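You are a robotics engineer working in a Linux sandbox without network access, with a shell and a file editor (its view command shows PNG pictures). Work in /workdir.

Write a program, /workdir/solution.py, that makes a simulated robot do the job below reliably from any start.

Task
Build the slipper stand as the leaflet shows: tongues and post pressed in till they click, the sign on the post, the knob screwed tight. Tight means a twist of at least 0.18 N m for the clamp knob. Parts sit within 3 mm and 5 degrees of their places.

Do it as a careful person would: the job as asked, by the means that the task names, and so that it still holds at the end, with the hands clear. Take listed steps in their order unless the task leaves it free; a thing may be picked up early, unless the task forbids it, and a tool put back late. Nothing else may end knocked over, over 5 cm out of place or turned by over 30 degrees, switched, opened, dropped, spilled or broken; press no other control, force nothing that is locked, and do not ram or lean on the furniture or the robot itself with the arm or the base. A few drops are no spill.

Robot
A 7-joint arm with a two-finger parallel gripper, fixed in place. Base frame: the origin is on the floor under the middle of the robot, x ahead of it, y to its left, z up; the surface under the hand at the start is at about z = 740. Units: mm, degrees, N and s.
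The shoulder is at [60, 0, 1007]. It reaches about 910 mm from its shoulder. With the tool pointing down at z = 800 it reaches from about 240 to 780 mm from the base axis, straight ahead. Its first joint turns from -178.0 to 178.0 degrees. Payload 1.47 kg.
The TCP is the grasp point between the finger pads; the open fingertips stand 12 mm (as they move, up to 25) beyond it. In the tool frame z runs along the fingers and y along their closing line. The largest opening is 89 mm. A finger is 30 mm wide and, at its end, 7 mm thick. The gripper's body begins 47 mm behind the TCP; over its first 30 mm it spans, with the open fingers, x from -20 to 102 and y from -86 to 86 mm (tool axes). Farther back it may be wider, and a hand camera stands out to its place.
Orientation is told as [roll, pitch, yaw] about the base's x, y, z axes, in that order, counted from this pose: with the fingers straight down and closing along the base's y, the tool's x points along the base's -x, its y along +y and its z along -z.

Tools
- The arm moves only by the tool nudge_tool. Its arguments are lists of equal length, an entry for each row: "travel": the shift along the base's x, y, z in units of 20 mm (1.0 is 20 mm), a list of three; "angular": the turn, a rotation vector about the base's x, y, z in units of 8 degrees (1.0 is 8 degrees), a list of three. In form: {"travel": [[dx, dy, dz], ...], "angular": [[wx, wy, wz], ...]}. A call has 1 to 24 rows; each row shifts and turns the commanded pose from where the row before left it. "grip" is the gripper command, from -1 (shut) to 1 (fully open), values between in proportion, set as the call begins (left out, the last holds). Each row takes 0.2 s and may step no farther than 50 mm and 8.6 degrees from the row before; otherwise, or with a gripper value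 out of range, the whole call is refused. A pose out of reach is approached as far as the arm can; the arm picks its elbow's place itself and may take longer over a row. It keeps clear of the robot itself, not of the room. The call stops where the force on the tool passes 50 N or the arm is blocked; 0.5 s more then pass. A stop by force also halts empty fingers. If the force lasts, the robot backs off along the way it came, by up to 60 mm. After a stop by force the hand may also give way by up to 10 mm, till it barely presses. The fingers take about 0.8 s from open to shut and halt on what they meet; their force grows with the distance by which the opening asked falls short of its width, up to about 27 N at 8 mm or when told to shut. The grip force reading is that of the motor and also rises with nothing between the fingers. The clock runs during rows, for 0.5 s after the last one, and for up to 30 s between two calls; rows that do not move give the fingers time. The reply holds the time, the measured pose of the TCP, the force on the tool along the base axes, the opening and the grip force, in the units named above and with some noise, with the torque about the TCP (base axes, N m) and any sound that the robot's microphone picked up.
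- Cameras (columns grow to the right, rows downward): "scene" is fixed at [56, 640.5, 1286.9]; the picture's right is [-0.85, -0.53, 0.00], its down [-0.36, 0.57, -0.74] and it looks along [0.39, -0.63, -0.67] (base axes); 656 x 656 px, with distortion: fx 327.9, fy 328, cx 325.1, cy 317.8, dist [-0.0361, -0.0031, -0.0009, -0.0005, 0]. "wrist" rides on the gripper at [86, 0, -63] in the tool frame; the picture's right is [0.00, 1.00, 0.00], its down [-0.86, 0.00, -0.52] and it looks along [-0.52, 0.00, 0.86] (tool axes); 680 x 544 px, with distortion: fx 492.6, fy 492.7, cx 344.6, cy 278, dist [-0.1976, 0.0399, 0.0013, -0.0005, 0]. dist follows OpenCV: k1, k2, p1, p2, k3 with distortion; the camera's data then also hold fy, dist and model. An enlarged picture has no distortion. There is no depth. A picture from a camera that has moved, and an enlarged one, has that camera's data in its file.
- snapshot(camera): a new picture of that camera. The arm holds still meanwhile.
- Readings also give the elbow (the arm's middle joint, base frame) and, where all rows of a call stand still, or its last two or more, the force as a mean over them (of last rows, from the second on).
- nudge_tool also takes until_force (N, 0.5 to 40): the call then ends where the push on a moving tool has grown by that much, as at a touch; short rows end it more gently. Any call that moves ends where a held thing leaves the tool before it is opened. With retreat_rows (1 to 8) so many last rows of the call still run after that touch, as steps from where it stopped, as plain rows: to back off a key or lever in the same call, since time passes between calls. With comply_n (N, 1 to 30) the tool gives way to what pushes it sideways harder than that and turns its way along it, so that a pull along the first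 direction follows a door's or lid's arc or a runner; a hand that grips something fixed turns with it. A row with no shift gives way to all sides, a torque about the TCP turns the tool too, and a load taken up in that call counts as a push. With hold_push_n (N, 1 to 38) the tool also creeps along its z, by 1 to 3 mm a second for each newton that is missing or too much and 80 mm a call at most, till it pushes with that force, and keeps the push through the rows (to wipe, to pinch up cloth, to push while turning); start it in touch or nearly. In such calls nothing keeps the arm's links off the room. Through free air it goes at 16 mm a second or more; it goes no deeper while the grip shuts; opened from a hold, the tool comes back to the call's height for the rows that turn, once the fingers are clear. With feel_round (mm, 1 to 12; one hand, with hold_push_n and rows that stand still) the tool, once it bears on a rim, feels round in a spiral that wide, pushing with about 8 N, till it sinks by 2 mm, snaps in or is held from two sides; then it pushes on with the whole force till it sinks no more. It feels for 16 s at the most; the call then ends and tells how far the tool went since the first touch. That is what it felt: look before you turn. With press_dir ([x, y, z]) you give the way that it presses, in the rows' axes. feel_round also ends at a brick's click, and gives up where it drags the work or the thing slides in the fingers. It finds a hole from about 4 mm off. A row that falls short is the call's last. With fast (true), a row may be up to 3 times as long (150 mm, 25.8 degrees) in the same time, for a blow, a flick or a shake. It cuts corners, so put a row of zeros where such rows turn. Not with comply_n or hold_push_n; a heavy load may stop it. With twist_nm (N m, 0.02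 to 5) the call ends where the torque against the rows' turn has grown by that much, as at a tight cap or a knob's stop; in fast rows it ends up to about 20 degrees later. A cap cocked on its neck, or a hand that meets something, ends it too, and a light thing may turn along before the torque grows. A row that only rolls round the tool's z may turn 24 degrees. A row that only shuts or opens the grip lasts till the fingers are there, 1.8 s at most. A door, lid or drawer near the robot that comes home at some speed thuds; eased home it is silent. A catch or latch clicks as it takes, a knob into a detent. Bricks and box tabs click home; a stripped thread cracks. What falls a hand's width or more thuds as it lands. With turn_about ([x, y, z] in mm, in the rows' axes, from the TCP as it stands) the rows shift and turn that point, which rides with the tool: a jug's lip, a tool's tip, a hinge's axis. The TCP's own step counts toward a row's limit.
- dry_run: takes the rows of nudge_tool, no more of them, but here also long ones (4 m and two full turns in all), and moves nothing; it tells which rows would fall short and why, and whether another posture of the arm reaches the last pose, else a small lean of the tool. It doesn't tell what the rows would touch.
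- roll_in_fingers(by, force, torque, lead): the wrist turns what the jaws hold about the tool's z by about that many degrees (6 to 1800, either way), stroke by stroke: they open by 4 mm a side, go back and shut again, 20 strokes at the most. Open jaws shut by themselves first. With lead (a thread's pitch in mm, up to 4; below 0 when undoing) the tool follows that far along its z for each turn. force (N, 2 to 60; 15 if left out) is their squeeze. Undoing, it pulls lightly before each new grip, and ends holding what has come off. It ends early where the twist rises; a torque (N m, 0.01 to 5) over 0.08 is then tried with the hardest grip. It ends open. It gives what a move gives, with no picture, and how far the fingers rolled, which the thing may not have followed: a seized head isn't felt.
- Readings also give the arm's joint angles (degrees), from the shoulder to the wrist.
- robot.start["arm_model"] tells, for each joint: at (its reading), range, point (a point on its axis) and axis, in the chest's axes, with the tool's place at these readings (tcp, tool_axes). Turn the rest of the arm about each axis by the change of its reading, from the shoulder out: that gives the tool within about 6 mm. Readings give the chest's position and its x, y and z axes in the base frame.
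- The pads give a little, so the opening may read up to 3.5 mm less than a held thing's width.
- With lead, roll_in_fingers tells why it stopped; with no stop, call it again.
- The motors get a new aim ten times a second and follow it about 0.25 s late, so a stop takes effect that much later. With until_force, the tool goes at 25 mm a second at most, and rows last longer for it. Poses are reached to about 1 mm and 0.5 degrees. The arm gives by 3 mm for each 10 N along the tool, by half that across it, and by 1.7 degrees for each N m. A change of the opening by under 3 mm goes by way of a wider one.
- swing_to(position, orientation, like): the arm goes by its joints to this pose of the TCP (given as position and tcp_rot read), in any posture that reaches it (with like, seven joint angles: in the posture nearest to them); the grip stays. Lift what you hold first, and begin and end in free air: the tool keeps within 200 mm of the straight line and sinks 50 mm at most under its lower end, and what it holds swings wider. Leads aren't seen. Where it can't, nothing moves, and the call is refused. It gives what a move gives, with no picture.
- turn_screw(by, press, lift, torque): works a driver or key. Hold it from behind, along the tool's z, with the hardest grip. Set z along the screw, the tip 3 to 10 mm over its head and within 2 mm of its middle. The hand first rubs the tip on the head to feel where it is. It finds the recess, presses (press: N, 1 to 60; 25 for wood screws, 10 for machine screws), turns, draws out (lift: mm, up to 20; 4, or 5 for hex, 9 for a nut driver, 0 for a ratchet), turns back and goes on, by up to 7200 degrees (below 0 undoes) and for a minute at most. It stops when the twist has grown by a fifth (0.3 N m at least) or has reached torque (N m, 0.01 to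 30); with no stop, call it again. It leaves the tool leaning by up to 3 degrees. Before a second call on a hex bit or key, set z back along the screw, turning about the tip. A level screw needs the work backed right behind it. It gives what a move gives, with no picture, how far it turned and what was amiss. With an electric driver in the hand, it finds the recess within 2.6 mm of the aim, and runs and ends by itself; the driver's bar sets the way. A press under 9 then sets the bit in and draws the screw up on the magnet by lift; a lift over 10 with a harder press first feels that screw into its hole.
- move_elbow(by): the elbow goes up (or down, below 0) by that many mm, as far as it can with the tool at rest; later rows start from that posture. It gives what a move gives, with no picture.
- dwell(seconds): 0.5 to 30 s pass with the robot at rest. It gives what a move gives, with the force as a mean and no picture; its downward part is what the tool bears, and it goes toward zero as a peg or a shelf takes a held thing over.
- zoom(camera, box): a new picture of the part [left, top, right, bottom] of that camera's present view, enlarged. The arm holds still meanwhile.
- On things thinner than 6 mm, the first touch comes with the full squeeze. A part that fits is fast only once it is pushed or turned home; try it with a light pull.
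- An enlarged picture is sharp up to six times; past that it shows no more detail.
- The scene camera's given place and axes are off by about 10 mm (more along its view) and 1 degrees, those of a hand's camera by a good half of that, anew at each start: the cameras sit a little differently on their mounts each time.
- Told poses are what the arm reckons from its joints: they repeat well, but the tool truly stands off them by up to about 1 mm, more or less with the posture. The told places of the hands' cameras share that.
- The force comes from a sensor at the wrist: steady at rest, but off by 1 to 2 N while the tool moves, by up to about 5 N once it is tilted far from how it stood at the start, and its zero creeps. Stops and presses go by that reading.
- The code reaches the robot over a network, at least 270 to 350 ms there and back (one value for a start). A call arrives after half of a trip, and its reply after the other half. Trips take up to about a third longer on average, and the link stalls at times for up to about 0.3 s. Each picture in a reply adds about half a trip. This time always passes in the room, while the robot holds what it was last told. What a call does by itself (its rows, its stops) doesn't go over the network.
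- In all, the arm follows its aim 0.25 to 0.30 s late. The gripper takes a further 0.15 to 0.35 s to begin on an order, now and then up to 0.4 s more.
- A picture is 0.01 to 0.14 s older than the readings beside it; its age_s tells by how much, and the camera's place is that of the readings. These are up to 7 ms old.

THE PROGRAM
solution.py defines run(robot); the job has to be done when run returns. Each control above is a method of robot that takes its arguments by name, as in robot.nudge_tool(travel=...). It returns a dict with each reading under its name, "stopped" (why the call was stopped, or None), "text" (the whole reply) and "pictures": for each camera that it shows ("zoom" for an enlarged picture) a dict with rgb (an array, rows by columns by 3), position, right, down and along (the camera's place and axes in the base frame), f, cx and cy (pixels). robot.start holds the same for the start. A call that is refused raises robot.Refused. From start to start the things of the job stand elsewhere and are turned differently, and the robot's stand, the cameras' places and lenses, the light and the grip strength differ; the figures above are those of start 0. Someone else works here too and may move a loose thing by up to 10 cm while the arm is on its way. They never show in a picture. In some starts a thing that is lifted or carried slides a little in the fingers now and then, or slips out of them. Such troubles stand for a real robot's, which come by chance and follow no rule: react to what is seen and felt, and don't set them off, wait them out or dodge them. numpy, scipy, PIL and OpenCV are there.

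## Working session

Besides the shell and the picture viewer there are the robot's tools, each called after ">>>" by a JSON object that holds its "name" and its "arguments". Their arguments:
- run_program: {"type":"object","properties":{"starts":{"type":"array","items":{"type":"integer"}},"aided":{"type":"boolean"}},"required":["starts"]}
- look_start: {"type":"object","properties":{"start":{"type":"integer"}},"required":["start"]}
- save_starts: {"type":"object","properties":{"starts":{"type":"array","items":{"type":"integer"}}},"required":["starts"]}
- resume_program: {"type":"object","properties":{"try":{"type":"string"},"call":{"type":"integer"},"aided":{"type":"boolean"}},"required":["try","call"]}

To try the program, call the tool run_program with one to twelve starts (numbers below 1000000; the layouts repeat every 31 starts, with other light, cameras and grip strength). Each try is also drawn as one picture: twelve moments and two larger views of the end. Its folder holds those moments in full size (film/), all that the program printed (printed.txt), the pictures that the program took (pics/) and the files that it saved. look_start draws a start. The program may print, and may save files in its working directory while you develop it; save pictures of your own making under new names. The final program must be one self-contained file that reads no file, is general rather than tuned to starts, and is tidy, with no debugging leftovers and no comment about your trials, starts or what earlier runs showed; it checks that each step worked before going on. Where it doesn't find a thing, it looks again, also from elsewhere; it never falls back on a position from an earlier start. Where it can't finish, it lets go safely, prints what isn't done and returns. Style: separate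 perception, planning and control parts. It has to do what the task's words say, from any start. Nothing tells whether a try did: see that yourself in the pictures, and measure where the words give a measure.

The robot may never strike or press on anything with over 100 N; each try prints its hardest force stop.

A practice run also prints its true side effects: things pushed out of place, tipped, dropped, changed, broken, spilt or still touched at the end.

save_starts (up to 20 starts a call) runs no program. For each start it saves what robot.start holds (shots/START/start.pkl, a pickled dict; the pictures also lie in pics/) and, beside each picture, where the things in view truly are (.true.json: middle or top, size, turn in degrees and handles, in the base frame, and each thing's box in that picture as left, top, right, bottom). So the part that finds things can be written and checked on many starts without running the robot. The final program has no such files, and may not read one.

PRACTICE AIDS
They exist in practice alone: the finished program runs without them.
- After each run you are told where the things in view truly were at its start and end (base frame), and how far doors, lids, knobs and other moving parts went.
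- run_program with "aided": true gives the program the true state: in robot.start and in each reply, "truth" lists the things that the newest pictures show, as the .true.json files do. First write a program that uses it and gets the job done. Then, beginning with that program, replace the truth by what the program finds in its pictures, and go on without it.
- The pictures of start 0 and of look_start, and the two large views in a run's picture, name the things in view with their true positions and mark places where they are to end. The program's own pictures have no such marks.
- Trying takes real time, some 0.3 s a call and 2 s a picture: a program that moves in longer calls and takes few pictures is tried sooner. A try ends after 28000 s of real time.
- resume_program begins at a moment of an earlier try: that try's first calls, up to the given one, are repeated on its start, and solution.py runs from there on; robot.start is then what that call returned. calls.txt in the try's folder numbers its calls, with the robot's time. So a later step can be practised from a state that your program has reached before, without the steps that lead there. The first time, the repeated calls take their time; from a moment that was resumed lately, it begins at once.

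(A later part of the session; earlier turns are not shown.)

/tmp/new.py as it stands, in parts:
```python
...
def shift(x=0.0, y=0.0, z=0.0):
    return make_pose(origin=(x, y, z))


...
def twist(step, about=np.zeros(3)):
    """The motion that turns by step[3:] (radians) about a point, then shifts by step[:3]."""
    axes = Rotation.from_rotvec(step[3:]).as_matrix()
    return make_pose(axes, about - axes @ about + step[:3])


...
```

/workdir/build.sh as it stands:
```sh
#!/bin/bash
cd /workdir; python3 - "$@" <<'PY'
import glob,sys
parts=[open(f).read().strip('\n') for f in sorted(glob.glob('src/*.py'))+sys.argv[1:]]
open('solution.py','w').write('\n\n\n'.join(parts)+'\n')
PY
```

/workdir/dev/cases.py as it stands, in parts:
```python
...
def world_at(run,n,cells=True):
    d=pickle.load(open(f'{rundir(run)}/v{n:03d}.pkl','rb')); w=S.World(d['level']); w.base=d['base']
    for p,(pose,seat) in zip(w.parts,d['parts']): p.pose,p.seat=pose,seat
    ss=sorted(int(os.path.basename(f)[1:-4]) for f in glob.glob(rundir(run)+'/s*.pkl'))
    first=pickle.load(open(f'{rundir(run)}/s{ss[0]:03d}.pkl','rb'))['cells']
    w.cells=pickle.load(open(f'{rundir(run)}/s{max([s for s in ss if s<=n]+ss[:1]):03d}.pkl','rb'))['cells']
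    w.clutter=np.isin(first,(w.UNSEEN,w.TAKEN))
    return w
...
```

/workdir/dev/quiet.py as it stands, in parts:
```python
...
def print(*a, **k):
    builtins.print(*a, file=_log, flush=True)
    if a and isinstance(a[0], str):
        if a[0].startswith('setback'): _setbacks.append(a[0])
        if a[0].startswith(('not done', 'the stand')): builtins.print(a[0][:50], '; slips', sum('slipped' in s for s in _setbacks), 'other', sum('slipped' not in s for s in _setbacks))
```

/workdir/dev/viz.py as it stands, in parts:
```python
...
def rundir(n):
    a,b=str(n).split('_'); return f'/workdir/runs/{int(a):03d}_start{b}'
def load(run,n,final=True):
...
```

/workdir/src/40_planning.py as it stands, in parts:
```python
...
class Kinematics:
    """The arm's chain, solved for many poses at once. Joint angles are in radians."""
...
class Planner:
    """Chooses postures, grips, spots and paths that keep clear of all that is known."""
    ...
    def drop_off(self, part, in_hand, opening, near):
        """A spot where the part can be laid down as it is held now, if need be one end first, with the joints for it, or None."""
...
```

```bash
cd /workdir && sed -n 1,330p src/60_job.py
```

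```text
# ======================================================================================
# The job
# ======================================================================================

class Mover:
    """Takes the hand, with what it holds, along clear paths, and takes pictures."""

    def __init__(self, robot):
        self.robot = robot
        self.arm, self.camera = Arm(robot), Camera()
        self.world = World(level=740.0)
        self.planner = Planner(Kinematics(robot.start), self.world)
        self.held, self.in_hand = None, None

    def load(self):
        """The held part as things in the base frame."""
        return [(self.held.shape, self.arm.pose @ self.in_hand)] if self.held else []

    def skin(self):
        carried = [transform(self.in_hand, self.held.shape.skin)] if self.held else []
        return np.vstack([hand_skin(self.arm.opening), *carried])

    def posture(self):
        """The arm's joints, as the planner's model has them for the present pose."""
        joints = self.planner.kinematics.adapt(self.arm.pose, self.arm.joints)
        return self.arm.joints if joints is None else joints

    def check_hold(self):
        if self.held and self.arm.dropped:
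            part, self.held = self.held, None
            part.lose(self.arm.pose @ self.in_hand)
            self.arm.open_to(RELEASE)
            raise Setback(f'the {part.shape.name} slipped out of the fingers')

    def check_move(self, arrived):
        self.check_hold()
        if not arrived:
            raise Setback(f"the arm fell short: {self.arm.reading['stopped'] or 'out of reach'}")

    def swing_through(self, postures):
        """Goes from one posture to the next by the joints, in legs so short that the arm keeps to the plan."""
        arm, kinematics = self.arm, self.planner.kinematics
        for start, end in itertools.pairwise(postures):
            legs = int(np.ceil(np.degrees(np.abs(end - start).max()) / 60))
            for before, after in itertools.pairwise(np.linspace(start, end, legs + 1)):
                poses = kinematics.forward(np.linspace(before, after, 12))[0]
                arrived = arm.swing(poses[-1], after)
                self.check_move(arm.follow([arm.pose, *poses[1:]]) if arrived is None else arrived)

    def travel(self, goal, like=None, opening=None):
        """Takes the tool to goal along a clear path.

        like is a posture to keep to there; empty fingers go to opening as soon as they are clear.
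        """
        arm = self.arm
        path = self.planner.path(arm.pose, self.posture(), goal, self.skin() if opening is None else hand_skin(opening), like)
        if path is None:
            raise NoPath('there is no clear path')
        self.swing_through(path[0])
        if opening is not None and abs(arm.opening - opening) > 3:
            arm.open_to(opening)
        self.swing_through(path[1])

    def look(self):
        picture = self.arm.picture()
        self.check_hold()
        return View(self.camera, picture, self.arm.pose, self.arm.opening)

    def look_from(self, poses):
        """Views past the held part from those of the tool poses that can be reached."""
        views = []
        for pose in poses:
            if pose is not None:
                with contextlib.suppress(NoPath):
                    self.travel(pose)
                    views.append(self.look().mask_load(self.load()))
        return views

    def look_round(self, target, distance, sides):
        """Views of a point from several sides, each given by its yaw from the robot's line and its slants."""
        return self.look_from(self.planner.outlook(target, distance, self.posture(), self.skin(), slants,
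                                                   [bearing(target) + yaw + play for play in (-20, 0, 20)])
                              for yaw, slants in sides)


class Scout(Mover):
    """Keeps the picture of the world true: finds the kit, and finds again what has moved or fallen."""

    def survey_poses(self):
        """High outlooks that cover the table within reach, beginning on the hand's side."""
        side = 1 if self.arm.pose[1, 3] > 0 else -1
        round_trip = [(450, 34), (630, 30), (630, 0), (630, -30), (450, -34), (450, 0)]
        return [turn('z', side * azimuth) @ shift(radius, 0, self.world.level + 385) @ turn('z', 180) @ turn('y', 36) @ TOOL_DOWN
                for radius, azimuth in round_trip]

    def first_survey(self):
        """Pictures of the table before anything is known of it: the hand stays up high."""
        shots = []
        for goal in self.survey_poses():
            self.swing_through([self.arm.joints, self.planner.kinematics.solve(goal, self.arm.joints)])
            shots.append((self.arm.picture(), self.arm.pose, self.arm.opening))
        self.camera.learn_colours([shot[0] for shot in shots])
        return [View(self.camera, *shot) for shot in shots]

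    def get_bearings(self):
        """Finds the base, calibrates the camera on it, and then finds the parts."""
        world = self.world
        views = self.first_survey()
        self.locate_base(views)
        self.find_parts(views)
        views += self.look_round(world.base[:3, 3], 270, [(100, (0, 12, 24)), (260, (0, 12, 24)), (180, (26,)), (180, (-14,))])
        pose, good_views = calibrate(self.camera, world.base, views)
        if good_views < 4:
            self.camera.mount = np.eye(4)
            raise Setback('the views of the base do not agree')
        world.base, world.level = pose, pose[2, 3] - BASE.size[2]
        self.find_parts(views)

    def locate_base(self, views):
        pose = find_base(views, self.world.level)
        if pose is None:
            raise Setback('the base is not to be seen')
        self.world.base = fit_pose(BASE, pose, views, ON_TABLE, reach=12.0).pose

    def find_parts(self, views):
        """Finds the parts as they are laid out, and maps the rest of the table afresh."""
        world = self.world
        backdrops = [Backdrop(view, [(BASE, world.base)]) for view in views]
        for shape in (LONG, SHORT, POST, SIGN, KNOB):
            poses = iter(detect(backdrops, shape, world.level))
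            for part in world.loose(shape):
                part.pose = next(poses, None)
                for backdrop in backdrops if part.pose is not None else ():
                    backdrop.add(shape, part.pose)
        world.cells[:] = world.UNSEEN
        world.map_table(views)
        world.note_clutter()

    def backdrops(self, views, but):
        return [Backdrop(view, self.world.things(but=[but])) for view in views]

    def survey(self):
        """Looks the whole table over again."""
        world = self.world
        views = self.look_from(self.survey_poses())
        if not views:
            raise Setback('there is no way to an outlook')
        if fit_pose(BASE, world.base, views, ON_TABLE, world.things(but=[BASE]), reach=1.5).agreement < 0.6:
            self.locate_base(views)
        world.map_table(views)
        return views

    def take_stock(self):
        """Finds the parts that are lost, and then those that turn out to have left their places."""
        world, views = self.world, self.survey()
        lying = [part for part in world.parts if part.pose is not None]
        for part in [part for part in world.parts if world.pose_of(part) is None]:
            self.search(part, views)
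        for part in lying:
            match = paint_match(self.backdrops(views, part), part.shape, part.pose)
            if match is not None and match < 0.65:
                part.lose(part.pose)
                self.search(part, views)

    def likely_places(self, part, views):
        """Where a lost part may be: at a seat close to its last pose, where the views hint at it, or under that pose."""
        shape, world = part.shape, self.world
        last = [] if part.last_pose is None else [part.last_pose]
        seats = [world.base @ seat for seat in world.free_seats(shape)
                 if any(gap(world.base @ seat, pose, shape.middle)[0] < 80 for pose in last)]
        hinted = distinct(shape, Search(shape, self.backdrops(views, part), world).candidates(), 80)[:2]
        poses = (hinted + seats if shape in PLUGS else seats + hinted) + [laid_flat(shape, pose, world.level) for pose in last]
        return [transform(pose, shape.middle) for pose in distinct(shape, poses, 80)]

    def search(self, part, views):
        """Looks for a lost part where it is likely to be, and then for more hints from closer by."""
        if any(self.inspect(part, place) for place in self.likely_places(part, views)) or part.vain_searches > 1:
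            return
        places = [transform(turn('z', azimuth), (radius, 0, self.world.level))
                  for radius, side in ((380, 1), (580, -1), (780, 1)) for azimuth in range(-44 * side, 45 * side, 22 * side)]
        views = self.look_from(self.planner.outlook(place, 340, self.posture(), self.skin()) for place in places)
        self.world.map_table(views)
        part.vain_searches += not any(self.inspect(part, place) for place in self.likely_places(part, views))

    def identify(self, part, views):
        """The pose at which views from several sides show a lost part, however it lies, or None."""
        shape, world, backdrops = part.shape, self.world, self.backdrops(views, part)
        seats = world.free_seats(shape)[::len(shape.alike)]
        hints = [world.base @ seat @ shift(z=height) for seat in seats for height in (0, 8, 16, 33)]
        hints += detect(backdrops, shape, world.level)[:1] + ([] if part.last_pose is None else [part.last_pose])
        pose = Search(shape, backdrops, world).best_pose(hints)
        if pose is not None and shape is SIGN and not word_upright(backdrops, pose):
            return pose @ shift(z=SIGN.size[2]) @ INVERTED
        return pose

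    def inspect(self, part, place, final=False):
        """Looks at a place from all round, and tells whether the part was found; it is looked at again if off to the side."""
        shape, world = part.shape, self.world
        views = self.look_round(place, 320, [(yaw, (31, 20, 12)) for yaw in (60, 180, 300)] + [(180, (0, -12))])
        if len(views) < 3:
            views += self.look_round(place, 320, [(yaw, (0, -12, 12)) for yaw in (120, 240)])
        pose = self.identify(part, views) if len(views) > 1 else None
        if pose is None:
            return False
        if not final and np.linalg.norm((transform(pose, shape.middle) - place)[:2]) > 90:
            return self.inspect(part, transform(pose, shape.middle), final=True)
        part.pose = pose
        if shape not in PLUGS and world.seat_at(shape, pose, 3 if shape is SIGN else 9, 5 if shape is SIGN else 20) is not None:
            part.pose, part.seat = None, inverse(world.base) @ pose
        world.map_table(views)
        return True

    def sight(self, part, view):
        """Refines the pose of a loose part from close by, and makes sure that it is still there."""
        shape, (backdrop,) = part.shape, self.backdrops([view], part)
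        fit = fit_pose(shape, part.pose, [view], ON_TABLE, backdrop.things, reach=7.0)
        match, share = overlap(backdrop, shape, part.pose)
        if fit.agreement > 0.5 and overlap(backdrop, shape, fit.pose)[0] > max(0.65, match - 0.05):
            part.pose = fit.pose
        elif match < 0.75 and share > 0.1:
            part.lose(part.pose)
            raise Setback(f'the {shape.name} is no longer where it was')
        self.world.map_table([view])

    def feel_out(self, view):
        """Measures how the held part sits in the fingers, where it may have slid or swung; tells whether the view showed that."""
        shape, tool, rated = self.held.shape, view.tool, []
        pads = transform(tool, (0, 0, 15))
        guesses = [(4.0, 0, 0), (12.0, 0, 0)] + [(6.0, slide, 0) for slide in (10, -10) if shape in PLUGS]
        guesses += [(8.0, 0, side * swing) for swing in (3, 6, 12, 20) for side in (1, -1)]
        for reach, slide, swing in guesses:
            guess = twist(np.r_[0, 0, 0, np.radians(swing) * tool[:3, 1]], pads) @ tool @ self.in_hand @ shift(z=slide)
            fit = fit_pose(shape, guess, [view], IN_HAND, reach=reach, axes=tool[:3, :3], about=pads)
            moved = bool(slide or swing)
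            if fit.agreement > 0.45 + 0.1 * moved:
                rated.append((fit.agreement + fit.weakest / 2 - 0.15 * moved, fit.pose))
            if fit.agreement > 0.75 and fit.weakest > 0.68:
                break
        if not rated:
            return False
        self.in_hand = inverse(tool) @ max(rated, key=lambda entry: entry[0])[1]
        slope = Rotation.align_vectors([-Z], [self.in_hand[:3, 2]])[0]
        if shape is KNOB and np.degrees(slope.magnitude()) < 4:
            self.in_hand[:3, :3] = slope.as_matrix() @ self.in_hand[:3, :3]
        return True

    def check_base(self, view, reach):
        """Refines the base's pose from a view past the held part."""
        others = self.world.things(but=[BASE]) + self.load()
        fit = fit_pose(BASE, self.world.base, [view], (2, 2, 0.5, 0.05, 0.05, 0.5), others, reach)
        if fit.agreement < 0.5:
            raise Setback('the base is no longer where it was')
        self.world.base = fit.pose

    def refine_seat(self, part, view, reach):
        """Measures how a mounted part sits on the base; tells whether the view shows it there."""
        world = self.world
        pose, freedom = world.pose_of(part), ON_STUD if part.shape is KNOB else SEATED
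        fit = fit_pose(part.shape, pose, [view], freedom, world.things(but=[part]) + self.load(), reach, about=pose[:3, 3])
        if fit.agreement > 0.5:
            part.seat = inverse(world.base) @ fit.pose
        return fit.agreement > 0.5

    def check_seat(self, part):
        """Makes sure by a look that a part which has been let go is at its seat."""
        if not self.refine_seat(part, self.look(), 5.0):
            part.lose(self.world.pose_of(part))
            raise Setback(f'the {part.shape.name} is not where it should be')


class Handler(Scout):
    """Picks parts up and lays them down, till one is held in a grip fit for mounting."""

    def grasp(self, part, grip):
        """Shuts the fingers on a part; tells the force that the hand felt before that."""
        arm = self.arm
        out = way_out(grip.on(part.pose))
        self.travel(shift(*45 * out) @ grip.on(part.pose), grip.joints, grip.opening)
        self.sight(part, self.look())
        goal = grip.on(part.pose)
        self.check_move(arm.straight(shift(*30 * out) @ goal, 0.6))
        free = arm.force
        if not arm.straight(goal, 0.12, until_force=5):
            self.give_up(part, grip, 'the fingers met something on their way to')
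        arm.shut()
        if abs(arm.opening - grip.width) > 4:
            self.give_up(part, grip, 'the fingers missed')
        self.held, self.in_hand = part, inverse(grip.pose)
        return free

    def give_up(self, part, grip, why):
        """Backs out of a grip that has failed, and keeps from trying it again."""
        goal, self.held = grip.on(part.pose), None
        self.arm.open_to(grip.opening)
        self.arm.step(45 * way_out(goal), count=4)
        self.planner.shunned.append(goal)
        part.lose(part.pose)
        raise Setback(f'{why} the {part.shape.name}')

    def pick(self, part, grip):
        arm = self.arm
        self.grasp(part, grip)
        lifted = arm.straight(shift(z=30) @ arm.pose, 0.15, until_force=12)
        self.check_hold()
        if not lifted:
            self.give_up(part, grip, 'something holds down')
        part.pose = None

    def clearance(self, skin):
        return transform(self.arm.pose, skin)[:, 2].min() - self.world.level

    def put_down(self, spot, joints):
        """Lowers the held part onto the table at spot and lets it go."""
        arm, part = self.arm, self.held
        self.travel(shift(z=35) @ spot @ inverse(self.in_hand), joints)
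        view = self.look()
        doubt = 2.5 if self.feel_out(view) else 30.0
        self.world.map_table([view], self.load())
        arm.push(self.clearance(self.skin()) + doubt, 3.0, step=4.0)
        self.check_hold()
        if self.clearance(self.skin()) > 4 + doubt:
            raise Setback(f'something is in the way under the {part.shape.name}')
        lacking = -self.clearance(hand_skin(arm.opening + RELEASE))
        if lacking > 1:
            arm.step(lacking * UP)
        pose = arm.pose @ self.in_hand
        arm.open_to(arm.opening + RELEASE)
        self.held, part.pose = None, laid_flat(part.shape, pose, self.world.level)
        arm.straight(shift(*45 * way_out(arm.pose)) @ arm.pose, 0.6)
        if doubt > 10 or gap(pose, part.pose)[1] > 12:
```

```bash
cd /workdir && sed -n 330,660p src/60_job.py
```

```text
        if doubt > 10 or gap(pose, part.pose)[1] > 12:
            part.lose(pose)
            self.inspect(part, transform(pose, part.shape.middle))

    def set_aside(self):
        """Frees the hand by laying the held part on bare table."""
        place = self.planner.drop_off(self.held, self.in_hand, self.arm.opening, self.posture())
        if place is None:
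            raise Setback(f'there is no room to put the {self.held.shape.name} down')
        self.put_down(*place)

    def make(self, move):
        self.pick(move.part, move.grip)
        if move.spot is not None:
            self.put_down(move.spot, move.joints)

    def work_loose(self, stroke):
        """Strokes a part out of a tight place with the shut fingertips, and finds it again."""
        arm, part = self.arm, stroke.part
        self.planner.shunned.append(stroke.start)
        self.travel(shift(z=35) @ stroke.start, stroke.joints, opening=0)
        if arm.push(35 + 5 * stroke.pressing, 2.5):
            arm.step(-1.6 * UP)
        arm.straight(shift(*stroke.way) @ arm.pose, 0.12, until_force=8)
        arm.straight(shift(z=35) @ arm.pose, 0.3, until_force=12)
        part.lose(shift(*stroke.way) @ part.pose)
        self.inspect(part, transform(part.last_pose, part.shape.middle))

    def take(self, shape):
        """Gets a part of this shape into a grip fit for mounting, by way of free spots if need be.

        One that has fallen on the base goes first, since it may cover a socket.
        """
        world, planner = self.world, self.planner
        for _ in range(10):
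            parts = [part for part in world.loose(shape) if part.pose is not None]
            parts = list(filter(world.over_base, parts)) or parts
            if not parts:
                raise Setback(f'no {shape.name} is to be seen')
            if not planner.final_grips(parts[0]):
                raise Setback(f'the place of the {shape.name} is out of reach')
            for plan, act in ((planner.taking, self.make), (planner.clearing, self.make), (planner.stroke, self.work_loose)):
                if moves := list(filter(None, (plan(part, self.posture()) for part in parts))):
                    act(min(moves, key=lambda move: move.cost))
                    break
            else:
                parts[0].lose(parts[0].pose)
                raise Setback(f'there is no way to take the {shape.name}')
            if self.held:
                return
        raise Setback(f'the {shape.name} does not come to lie well')

    def lay_out(self):
        """Moves early those parts that the growing stand would put out of reach."""
        for part in self.world.parts:
            world, double = self.world.just_before(part)
            later = Planner(self.planner.kinematics, world)
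            if part.pose is not None and later.taking(double, self.posture()) is None:
                finals, obstacles = later.final_grips(double), later.obstacles([double], 8.0)
                move = self.planner.relay(part, self.posture(), finals, obstacles, berth=110)
                if move:
                    self.make(move)


class Fitter(Handler):
    """Mounts the parts on the stand."""

    def tool_for(self, seat, height=0.0):
        """The tool's pose when the held part is that high over seat."""
        return self.world.base @ seat @ shift(z=height) @ inverse(self.in_hand)

    def height_over(self, seat):
        return self.arm.pose[2, 3] - self.tool_for(seat)[2, 3]

    def is_over(self, seat, height, distance, angle):
        return np.less(gap(self.arm.pose @ self.in_hand, self.world.base @ seat @ shift(z=height)), (distance, angle)).all()

    def take_aim(self, reach):
        """One look that measures both the held part and what it is to go on."""
        view = self.look()
        if not self.feel_out(view):
            raise Setback(f'the {self.held.shape.name} is not where it should be in the fingers')
        self.check_base(view, reach)
        return view

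    def approach(self):
        """Brings the held part high over the best free seat, and tells which that is."""
        shape = self.held.shape
        seat, joints, cost = self.planner.best_seat(self.held, self.in_hand, self.arm.opening, self.posture())
        if not np.isfinite(cost):
            raise Setback(f'the place of the {shape.name} is out of reach')
        self.travel(self.tool_for(seat, APPROACH[shape]), joints)
        self.take_aim(6.0)
        return seat

    def line_up(self, seat, height):
        """Brings the held part over its seat, as nearly as the arm can place it."""
        arm = self.arm
        if not self.planner.obstacles(sideways=0.0).hand_clear(self.tool_for(seat)[None], hand_skin(arm.opening))[0]:
            raise Setback(f'the {self.held.shape.name} has slid too far in the fingers')
        for _ in range(3):
            if not arm.straight(self.tool_for(seat, height), 0.5, until_force=8):
                arm.step(10 * UP)
            self.check_hold()
            if self.is_over(seat, height, 2.5, 1.0):
                return

    def hover(self, seat, height):
        """Holds the part over its seat, and corrects that till a picture bears it out."""
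        for _ in range(4):
            self.line_up(seat, height)
            self.take_aim(2.5)
            if self.is_over(seat, height, 3.0, 1.5):
                return
        raise Setback(f'the {self.held.shape.name} does not come over its place')

    def press(self, seat, force, steer=True):
        """Pushes the held part down to its seat, or till that force is met; tells whether it was."""
        error = (self.world.base @ seat - self.arm.pose @ self.in_hand)[:3, 3]
        met = self.arm.push(max(-error[2], 0) + 0.3 * force, force, error[:2] * steer)
        self.check_hold()
        return met

    def feel_round(self, radius, force):
        self.arm.feel_round(radius, force)
        self.check_hold()

    def draw_out(self, seat, height):
        self.arm.straight(shift(z=height - self.height_over(seat)) @ self.arm.pose, 0.1, until_force=8)
        self.check_hold()

    def let_go(self, seat):
        part = self.held
        self.arm.open_to(self.arm.opening + RELEASE)
        self.held, part.pose, part.seat = None, None, seat
        postures = [self.planner.kinematics.adapt(self.arm.pose @ shift(z=-back), self.posture()) for back in (0, 25, 55)]
        self.swing_through([posture for posture in postures if posture is not None])

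    def push_home(self, seat, free):
        """Presses on a part that is in its socket; tells whether it clicks, or else stands a light pull."""
        arm = self.arm
        for _ in range(4):
            if self.press(seat, 13.0, steer=False) or arm.clicked:
                break
        if arm.clicked:
            return True
        arm.step((3 + 0.3 * (arm.force - free)[2]) * UP)
        self.check_hold()
        fast = (free - arm.force)[2] > 2.5 and self.height_over(seat) < 7
        if fast:
            arm.step(-3 * UP)
        return fast

    def plug(self):
        """Presses the held tongue or post into its socket till it clicks."""
        arm, part, seat, height = self.arm, self.held, self.approach(), TENON + 6
        for _ in range(5):
            self.hover(seat, height)
            free, arm.clicked = arm.force, False
            self.press(seat @ shift(y=1.6), 6.0)
            if not arm.clicked and self.height_over(seat) > TENON - 3.5:
                self.feel_round(3, 10)
            if arm.clicked or (self.height_over(seat) < TENON - 3.5 and self.push_home(seat, free)):
                self.let_go(seat)
                return self.check_seat(part)
            self.draw_out(seat, height)
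        raise Setback(f'the {part.shape.name} does not click in')

    def plug_standing(self, part, seat):
        """Presses home a tongue or post that has fallen into its socket; if it won't click, keeps it in hand."""
        ranked = self.planner.rank_grips(part, mounting_grips(part.shape), self.posture())
        if not ranked:
            raise Setback(f'there is no way to take the {part.shape.name}')
        free = self.grasp(part, ranked[0][1])
        seat, part.pose, self.arm.clicked = seat @ ranked[0][1].onset, None, False
        if self.push_home(seat, free):
            return self.let_go(seat)
        self.draw_out(seat, APPROACH[part.shape])

    def hang_sign(self):
        """Lowers the held sign over the stud till it sits on the post's shoulder."""
        arm, sign, (post,) = self.arm, self.held, self.world.mounted(POST)
        on_post = inverse(post.seat) @ self.approach()
        beside = min((arm.pose @ shift(-25, side) for side in (45, -45)), key=lambda pose: np.hypot(*pose[:2, 3]))
        if arm.straight(beside, 0.5):
            self.refine_seat(post, self.take_aim(3.0), 5.0)
        self.check_hold()
        seat = post.seat @ on_post
        for _ in range(4):
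            self.hover(seat, 56)
            self.press(seat, 5.0)
            if self.height_over(seat) > 25:
                self.feel_round(4, 8)
            if 2.5 < self.height_over(seat) < 30:
                self.press(seat, 10.0, steer=False)
            if self.height_over(seat) < 2.5:
                self.let_go(seat)
                return self.check_seat(sign)
            self.draw_out(seat, 56)
        raise Setback('the sign does not go down on the post')

    def start_knob(self):
        """Sets the held knob on the stud and turns it into the first of the thread."""
        arm, seat = self.arm, self.approach()
        for _ in range(5):
            self.hover(seat, 24)
            self.press(seat, 4.0)
            if self.height_over(seat) > THREAD_LENGTH + 2.5:
                self.feel_round(3, 6)
            if self.height_over(seat) < THREAD_LENGTH + 2.5:
                break
            self.draw_out(seat, 24)
        else:
            raise Setback('the knob does not go on the stud')
        axis = (arm.pose @ self.in_hand)[:3, 3]
        angles = np.radians(np.linspace(0, np.clip(150 - np.degrees(arm.joints[6]), 5, 90), 10))
        arm.follow([twist(np.r_[0, 0, 0, -angle * UP], axis) @ arm.pose for angle in angles], hold_push_n=3, twist_nm=0.1)
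        self.check_hold()
        knob, pose = self.held, arm.pose @ self.in_hand
        arm.open_to(arm.opening + RELEASE)
        self.held, knob.seat = None, inverse(self.world.base) @ laid_flat(KNOB, pose, pose[2, 3])
        knob.seat[:2, 3] = seat[:2, 3]

    def reach_knob(self, knob):
        """Brings the open fingers round the head of the mounted knob."""
        arm = self.arm
        goals = [grip.on(self.world.pose_of(knob)) for grip in mounting_grips(KNOB)]
        goal = min(goals, key=lambda pose: gap(pose, arm.pose)[1])
        if gap(goal, arm.pose)[0] > 12:
            joints, costs = self.planner.postures(goals, self.planner.obstacles(but=[knob]), PALM_SKIN, self.posture(), leaving=[45 * UP])
            grip = mounting_grips(KNOB)[costs.argmin()]
            self.travel(shift(z=45) @ goals[costs.argmin()], joints[costs.argmin()], KNOB.size[0] + RELEASE)
            self.check_seat(knob)
            goal = grip.on(self.world.pose_of(knob))
        if not arm.straight(goal, 0.12, until_force=6):
            raise Setback('the fingers met something on their way to the knob')

    def tighten(self):
        """Screws the knob down till the twist has risen twice running to what counts as tight."""
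        arm, (knob,), (post,) = self.arm, self.world.mounted(KNOB), self.world.mounted(POST)
        self.reach_knob(knob)
        home = post.seat @ KNOB_ON_POST
        for _ in range(7):
            tight, rolled = arm.roll(720, TIGHT, THREAD_PITCH)
            knob.seat[2, 3] = max(home[2, 3], knob.seat[2, 3] - rolled / 360 * THREAD_PITCH)
            if tight and rolled < 20:
                knob.seat = home
                arm.straight(shift(z=55) @ arm.pose, 0.6)
                return self.check_seat(knob)
        raise Setback('the knob does not come tight')

    def mount(self, shape):
        world, to_do = self.world, len(self.world.loose(shape))
        for part in world.loose(shape) if shape in PLUGS and not self.held else ():
            seat = None if part.pose is None else world.seat_at(shape, part.pose, TENON - 2, 15)
            if seat is not None and not self.held:
                self.plug_standing(part, seat)
        if len(world.loose(shape)) == to_do:
            if not self.held:
                self.take(shape)
            {SIGN: self.hang_sign, KNOB: self.start_knob}.get(shape, self.plug)()


class Builder(Fitter):
    """Takes the leaflet's steps in order; after a setback it finds out how things stand and goes on from there."""

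    def __init__(self, robot):
        super().__init__(robot)
        self.done = set()

    def steps_left(self):
        """The steps still to take, each as its name and its action."""
        steps = [('finding the kit', self.get_bearings), ('laying out the parts', self.lay_out)]
        steps = [step for step in steps if step[0] not in self.done]
        steps += [(f'mounting the {part.shape.name}', functools.partial(self.mount, part.shape))
                  for part in self.world.parts if part.seat is None]
        return steps + [step for step in [('tightening the knob', self.tighten)] if step[0] not in self.done]

    def back_off(self):
        self.arm.straight(shift(z=60) @ self.arm.pose, 0.3, until_force=15)
        self.check_hold()

    def recover(self):
        """Backs off, frees the hand and finds out how things stand."""
        self.back_off()
        if self.held:
            self.survey()
            self.set_aside()
        if self.camera.calibrated:
            self.take_stock()

    def withdraw(self):
        """Puts down what is still held and takes the hand well clear."""
        for _ in range(3):
            try:
                if self.held:
                    self.set_aside()
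                return self.travel(max(self.survey_poses()[::4], key=lambda pose: gap(pose, self.world.base)[0]))
            except Setback:
                with contextlib.suppress(Setback):
                    self.back_off()

    def build(self):
        setbacks, unsettled = collections.Counter(), False
        while (steps := self.steps_left()) and setbacks[len(steps)] < 10:
            name, action = steps[0]
            try:
                if unsettled:
                    self.recover()
                else:
                    action()
                    self.done.add(name)
                unsettled = False
            except (Setback, ValueError, self.robot.Refused) as setback:
                print(f'setback while {name}: {setback}')
                setbacks[len(steps)] += 1
                unsettled = True
        if self.camera.calibrated:
            self.withdraw()
        print('not done: ' + ', '.join(name for name, _ in steps) if steps else 'the stand is built')


def run(robot):
    Builder(robot).build()
```

```bash
cd /workdir/dev && cat viz.py | head -40; ls ../runs/035_start2027/*.pkl | tr '\n' ' '; cat ../runs/035_start2027/printed.txt | head -30; python3 - <<'E'
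import pickle
d=pickle.load(open('../runs/035_start2027/v137.pkl','rb')); print(d.keys())
d=pickle.load(open('../runs/035_start2027/s123.pkl','rb')); print(d.keys())
E
```

```text
import numpy as np, cv2, pickle, json, sys
sys.path.insert(0,'/workdir')
import solution as S
np.set_printoptions(suppress=True,precision=2,linewidth=200)
PAL=np.array([[60,110,60],[230,230,230],[60,150,210],[200,120,255],[230,120,30],[20,20,220],[0,255,255],[120,120,120],[0,0,0]],np.uint8)
def tool_of(o): return S.make_pose(S.Rotation.from_euler('xyz',o['tcp_rot'],degrees=True).as_matrix()@np.diag([-1.,1,-1]),o['position'])
def draw(v,things=(),others=(),labels=False):
    im=PAL[v.labels].copy() if labels else np.clip(v.image[...,::-1]*130/v.level,0,255).astype(np.uint8).copy()
    im[~v.usable]//=2
    for sh,p in things:
        e=S.Edges(v,sh,p,others,1.5)
        for u,o,f,s in zip(e.pixels,e.offset,e.found,e.scale):
            cv2.circle(im,tuple((u*8).astype(int)),10,(0,255,0) if abs(o)<max(.7*s,1.2) and f>.5 else (0,0,255),-1,cv2.LINE_AA,3)
    return im
def tiles(ims,cols,w,out='a'):
    ims=[cv2.resize(i,(w,int(i.shape[0]*w/i.shape[1])),interpolation=cv2.INTER_AREA) for i in ims]
    while len(ims)%cols: ims.append(ims[0]*0)
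    cv2.imwrite(f'/workdir/pics/{out}.png',np.vstack([np.hstack(ims[i:i+cols]) for i in range(0,len(ims),cols)]))
NAMES={'base':'stand base','long tongue':'long tongue','short tongue':'short tongue','post':'stand post','sign':'sign','knob':'knob'}
SH={s.name:s for s in (S.BASE,S.LONG,S.SHORT,S.POST,S.SIGN,S.KNOB)}
import glob
def rundir(n):
    a,b=str(n).split('_'); return f'/workdir/runs/{int(a):03d}_start{b}'
def load(run,n,final=True):
    d=pickle.load(open(f'{rundir(run)}/v{n:03d}.pkl','rb')); cam=S.Camera(); cam.mount=d['mount']; cam.table_tint=d['tint']
    if d['tint'] is None:
        for f in sorted(glob.glob(f'{rundir(run)}/v*.pkl')):
            e=pickle.load(open(f,'rb'))
            if e['tint'] is not None: cam.table_tint=e['tint']; break
        else: cam.learn_colours([d['pic']])
    v=S.View(cam,d['pic'],tool_of(dict(tcp_rot=d['rot'],position=d['pos'])),d['w']); v.d=d
    v.things=[(SH[n],p) for n,p in d['things']]; v.load=[(SH[d['held']],v.tool@d['in_hand'])] if d['held'] else []
    return v
def show(v,labels=False):
    im=draw(v,labels=labels); al=v.things+v.load
    for t in al:
        e=S.Edges(v,t[0],t[1],[o for o in al if o is not t],1.5)
        for u,o,f,s in zip(e.pixels,e.offset,e.found,e.scale):
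            cv2.circle(im,tuple((u*8).astype(int)),10,(0,255,0) if abs(o)<max(.7*s,1.2) and f>.5 else (0,0,255),-1,cv2.LINE_AA,3)
    return im
../runs/035_start2027/s029.pkl ../runs/035_start2027/s057.pkl ../runs/035_start2027/s070.pkl ../runs/035_start2027/s097.pkl ../runs/035_start2027/s112.pkl ../runs/035_start2027/s123.pkl ../runs/035_start2027/s151.pkl ../runs/035_start2027/s178.pkl ../runs/035_start2027/s196.pkl ../runs/035_start2027/s227.pkl ../runs/035_start2027/s245.pkl ../runs/035_start2027/s257.pkl ../runs/035_start2027/s271.pkl ../runs/035_start2027/s281.pkl ../runs/035_start2027/s290.pkl ../runs/035_start2027/v004.pkl ../runs/035_start2027/v006.pkl ../runs/035_start2027/v008.pkl ../runs/035_start2027/v010.pkl ../runs/035_start2027/v012.pkl ../runs/035_start2027/v014.pkl ../runs/035_start2027/v017.pkl ../runs/035_start2027/v022.pkl ../runs/035_start2027/v025.pkl ../runs/035_start2027/v029.pkl ../runs/035_start2027/v034.pkl ../runs/035_start2027/v042.pkl ../runs/035_start2027/v053.pkl ../runs/035_start2027/v063.pkl ../runs/035_start2027/v065.pkl ../runs/035_start2027/v070.pkl ../runs/035_start2027/v074.pkl ../runs/035_start2027/v082.pkl ../runs/035_start2027/v093.pkl ../runs/035_start2027/v104.pkl ../runs/035_start2027/v106.pkl ../runs/035_start2027/v112.pkl ../runs/035_start2027/v119.pkl ../runs/035_start2027/v133.pkl ../runs/035_start2027/v135.pkl ../runs/035_start2027/v137.pkl ../runs/035_start2027/v143.pkl ../runs/035_start2027/v145.pkl ../runs/035_start2027/v151.pkl ../runs/035_start2027/v156.pkl ../runs/035_start2027/v163.pkl ../runs/035_start2027/v174.pkl ../runs/035_start2027/v188.pkl ../runs/035_start2027/v190.pkl ../runs/035_start2027/v196.pkl ../runs/035_start2027/v204.pkl ../runs/035_start2027/v211.pkl ../runs/035_start2027/v223.pkl ../runs/035_start2027/v238.pkl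 ../runs/035_start2027/v240.pkl ../runs/035_start2027/v245.pkl ../runs/035_start2027/v253.pkl ../runs/035_start2027/v261.pkl ../runs/035_start2027/v263.pkl ../runs/035_start2027/v265.pkl ../runs/035_start2027/v271.pkl ../runs/035_start2027/v277.pkl ../runs/035_start2027/v285.pkl ../runs/035_start2027/v287.pkl ../runs/035_start2027/v297.pkl the stand is built ; slips 0 other 0
dict_keys(['pic', 'pos', 'rot', 'w', 'mount', 'tint', 'base', 'level', 'things', 'parts', 'held', 'in_hand', 'truth'])
dict_keys(['mount', 'tint', 'cells', 'clutter', 'base', 'level', 'parts', 'held', 'in_hand', 'start', 'reading'])
```

```bash
cd /workdir/dev && cat > t_dropoff.py <<'E'
from cases import *
run='35_2027'
start=pickle.load(open(rundir(run)+'/s123.pkl','rb'))
kin=S.Kinematics(start['start'])
import time
for n in (137,):
    d=pickle.load(open(f'{rundir(run)}/v{n:03d}.pkl','rb')); w=world_at(run,n)
    print(n,d['held'],d['w'])
    part=[p for p in w.parts if p.shape.name==d['held'] and p.seat is None][0]
    pl=S.Planner(kin,w); near=np.radians(start['reading']['joint angles'])
    for slide,swing in [(0,0),(16,0),(-16,0),(0,5),(0,-5),(0,12),(0,-12),(0,25),(0,-25),(16,3),(-16,-3),(0,45),(0,-45)]:
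        ih=S.twist(np.r_[0,0,0,0,np.radians(swing),0],np.array([0,0,15.]))@d['in_hand']@S.shift(z=slide)
        t=time.time(); r=pl.drop_off(part,ih,d['w'],near)
        print(slide,swing,None if r is None else (r[0][:3,3].round(),round(np.degrees(np.arcsin(r[0][2,2])),1)),round(time.time()-t,1))
E
OMP_NUM_THREADS=1 python3 t_dropoff.py
```

```text
137 post 23.9
0 0 (array([681., -33., 749.]), np.float64(4.0)) 0.5
16 0 (array([681., -33., 749.]), np.float64(4.0)) 0.5
-16 0 (array([681., -33., 749.]), np.float64(4.0)) 0.4
0 5 (array([681., -33., 750.]), np.float64(0.0)) 0.5
0 -5 (array([680., -34., 747.]), np.float64(10.0)) 0.5
0 12 (array([681., -33., 750.]), np.float64(0.0)) 0.5
0 -12 (array([676., -39., 746.]), np.float64(20.0)) 0.5
0 25 (array([681., -33., 750.]), np.float64(0.0)) 0.5
0 -25 (array([666., -50., 746.]), np.float64(35.0)) 0.5
16 3 (array([613., -46., 750.]), np.float64(0.0)) 0.5
-16 -3 (array([613., -46., 749.]), np.float64(4.0)) 0.4
0 45 (array([681., -33., 750.]), np.float64(0.0)) 0.5
0 -45 (array([676., -39., 746.]), np.float64(20.0)) 0.5
```

```bash
cd /workdir && ./build.sh && python3 -c "import ast;ast.parse(open('solution.py').read())" && grep -nE "open\(|pickle|truth|import " solution.py && cp solution.py /tmp/sol_036.py
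```

```text
10:import collections
11:import contextlib
12:import copy
13:import functools
14:import itertools
16:import cv2
17:import numpy as np
18:from scipy.spatial import ConvexHull
19:from scipy.spatial.transform import Rotation, Slerp
```

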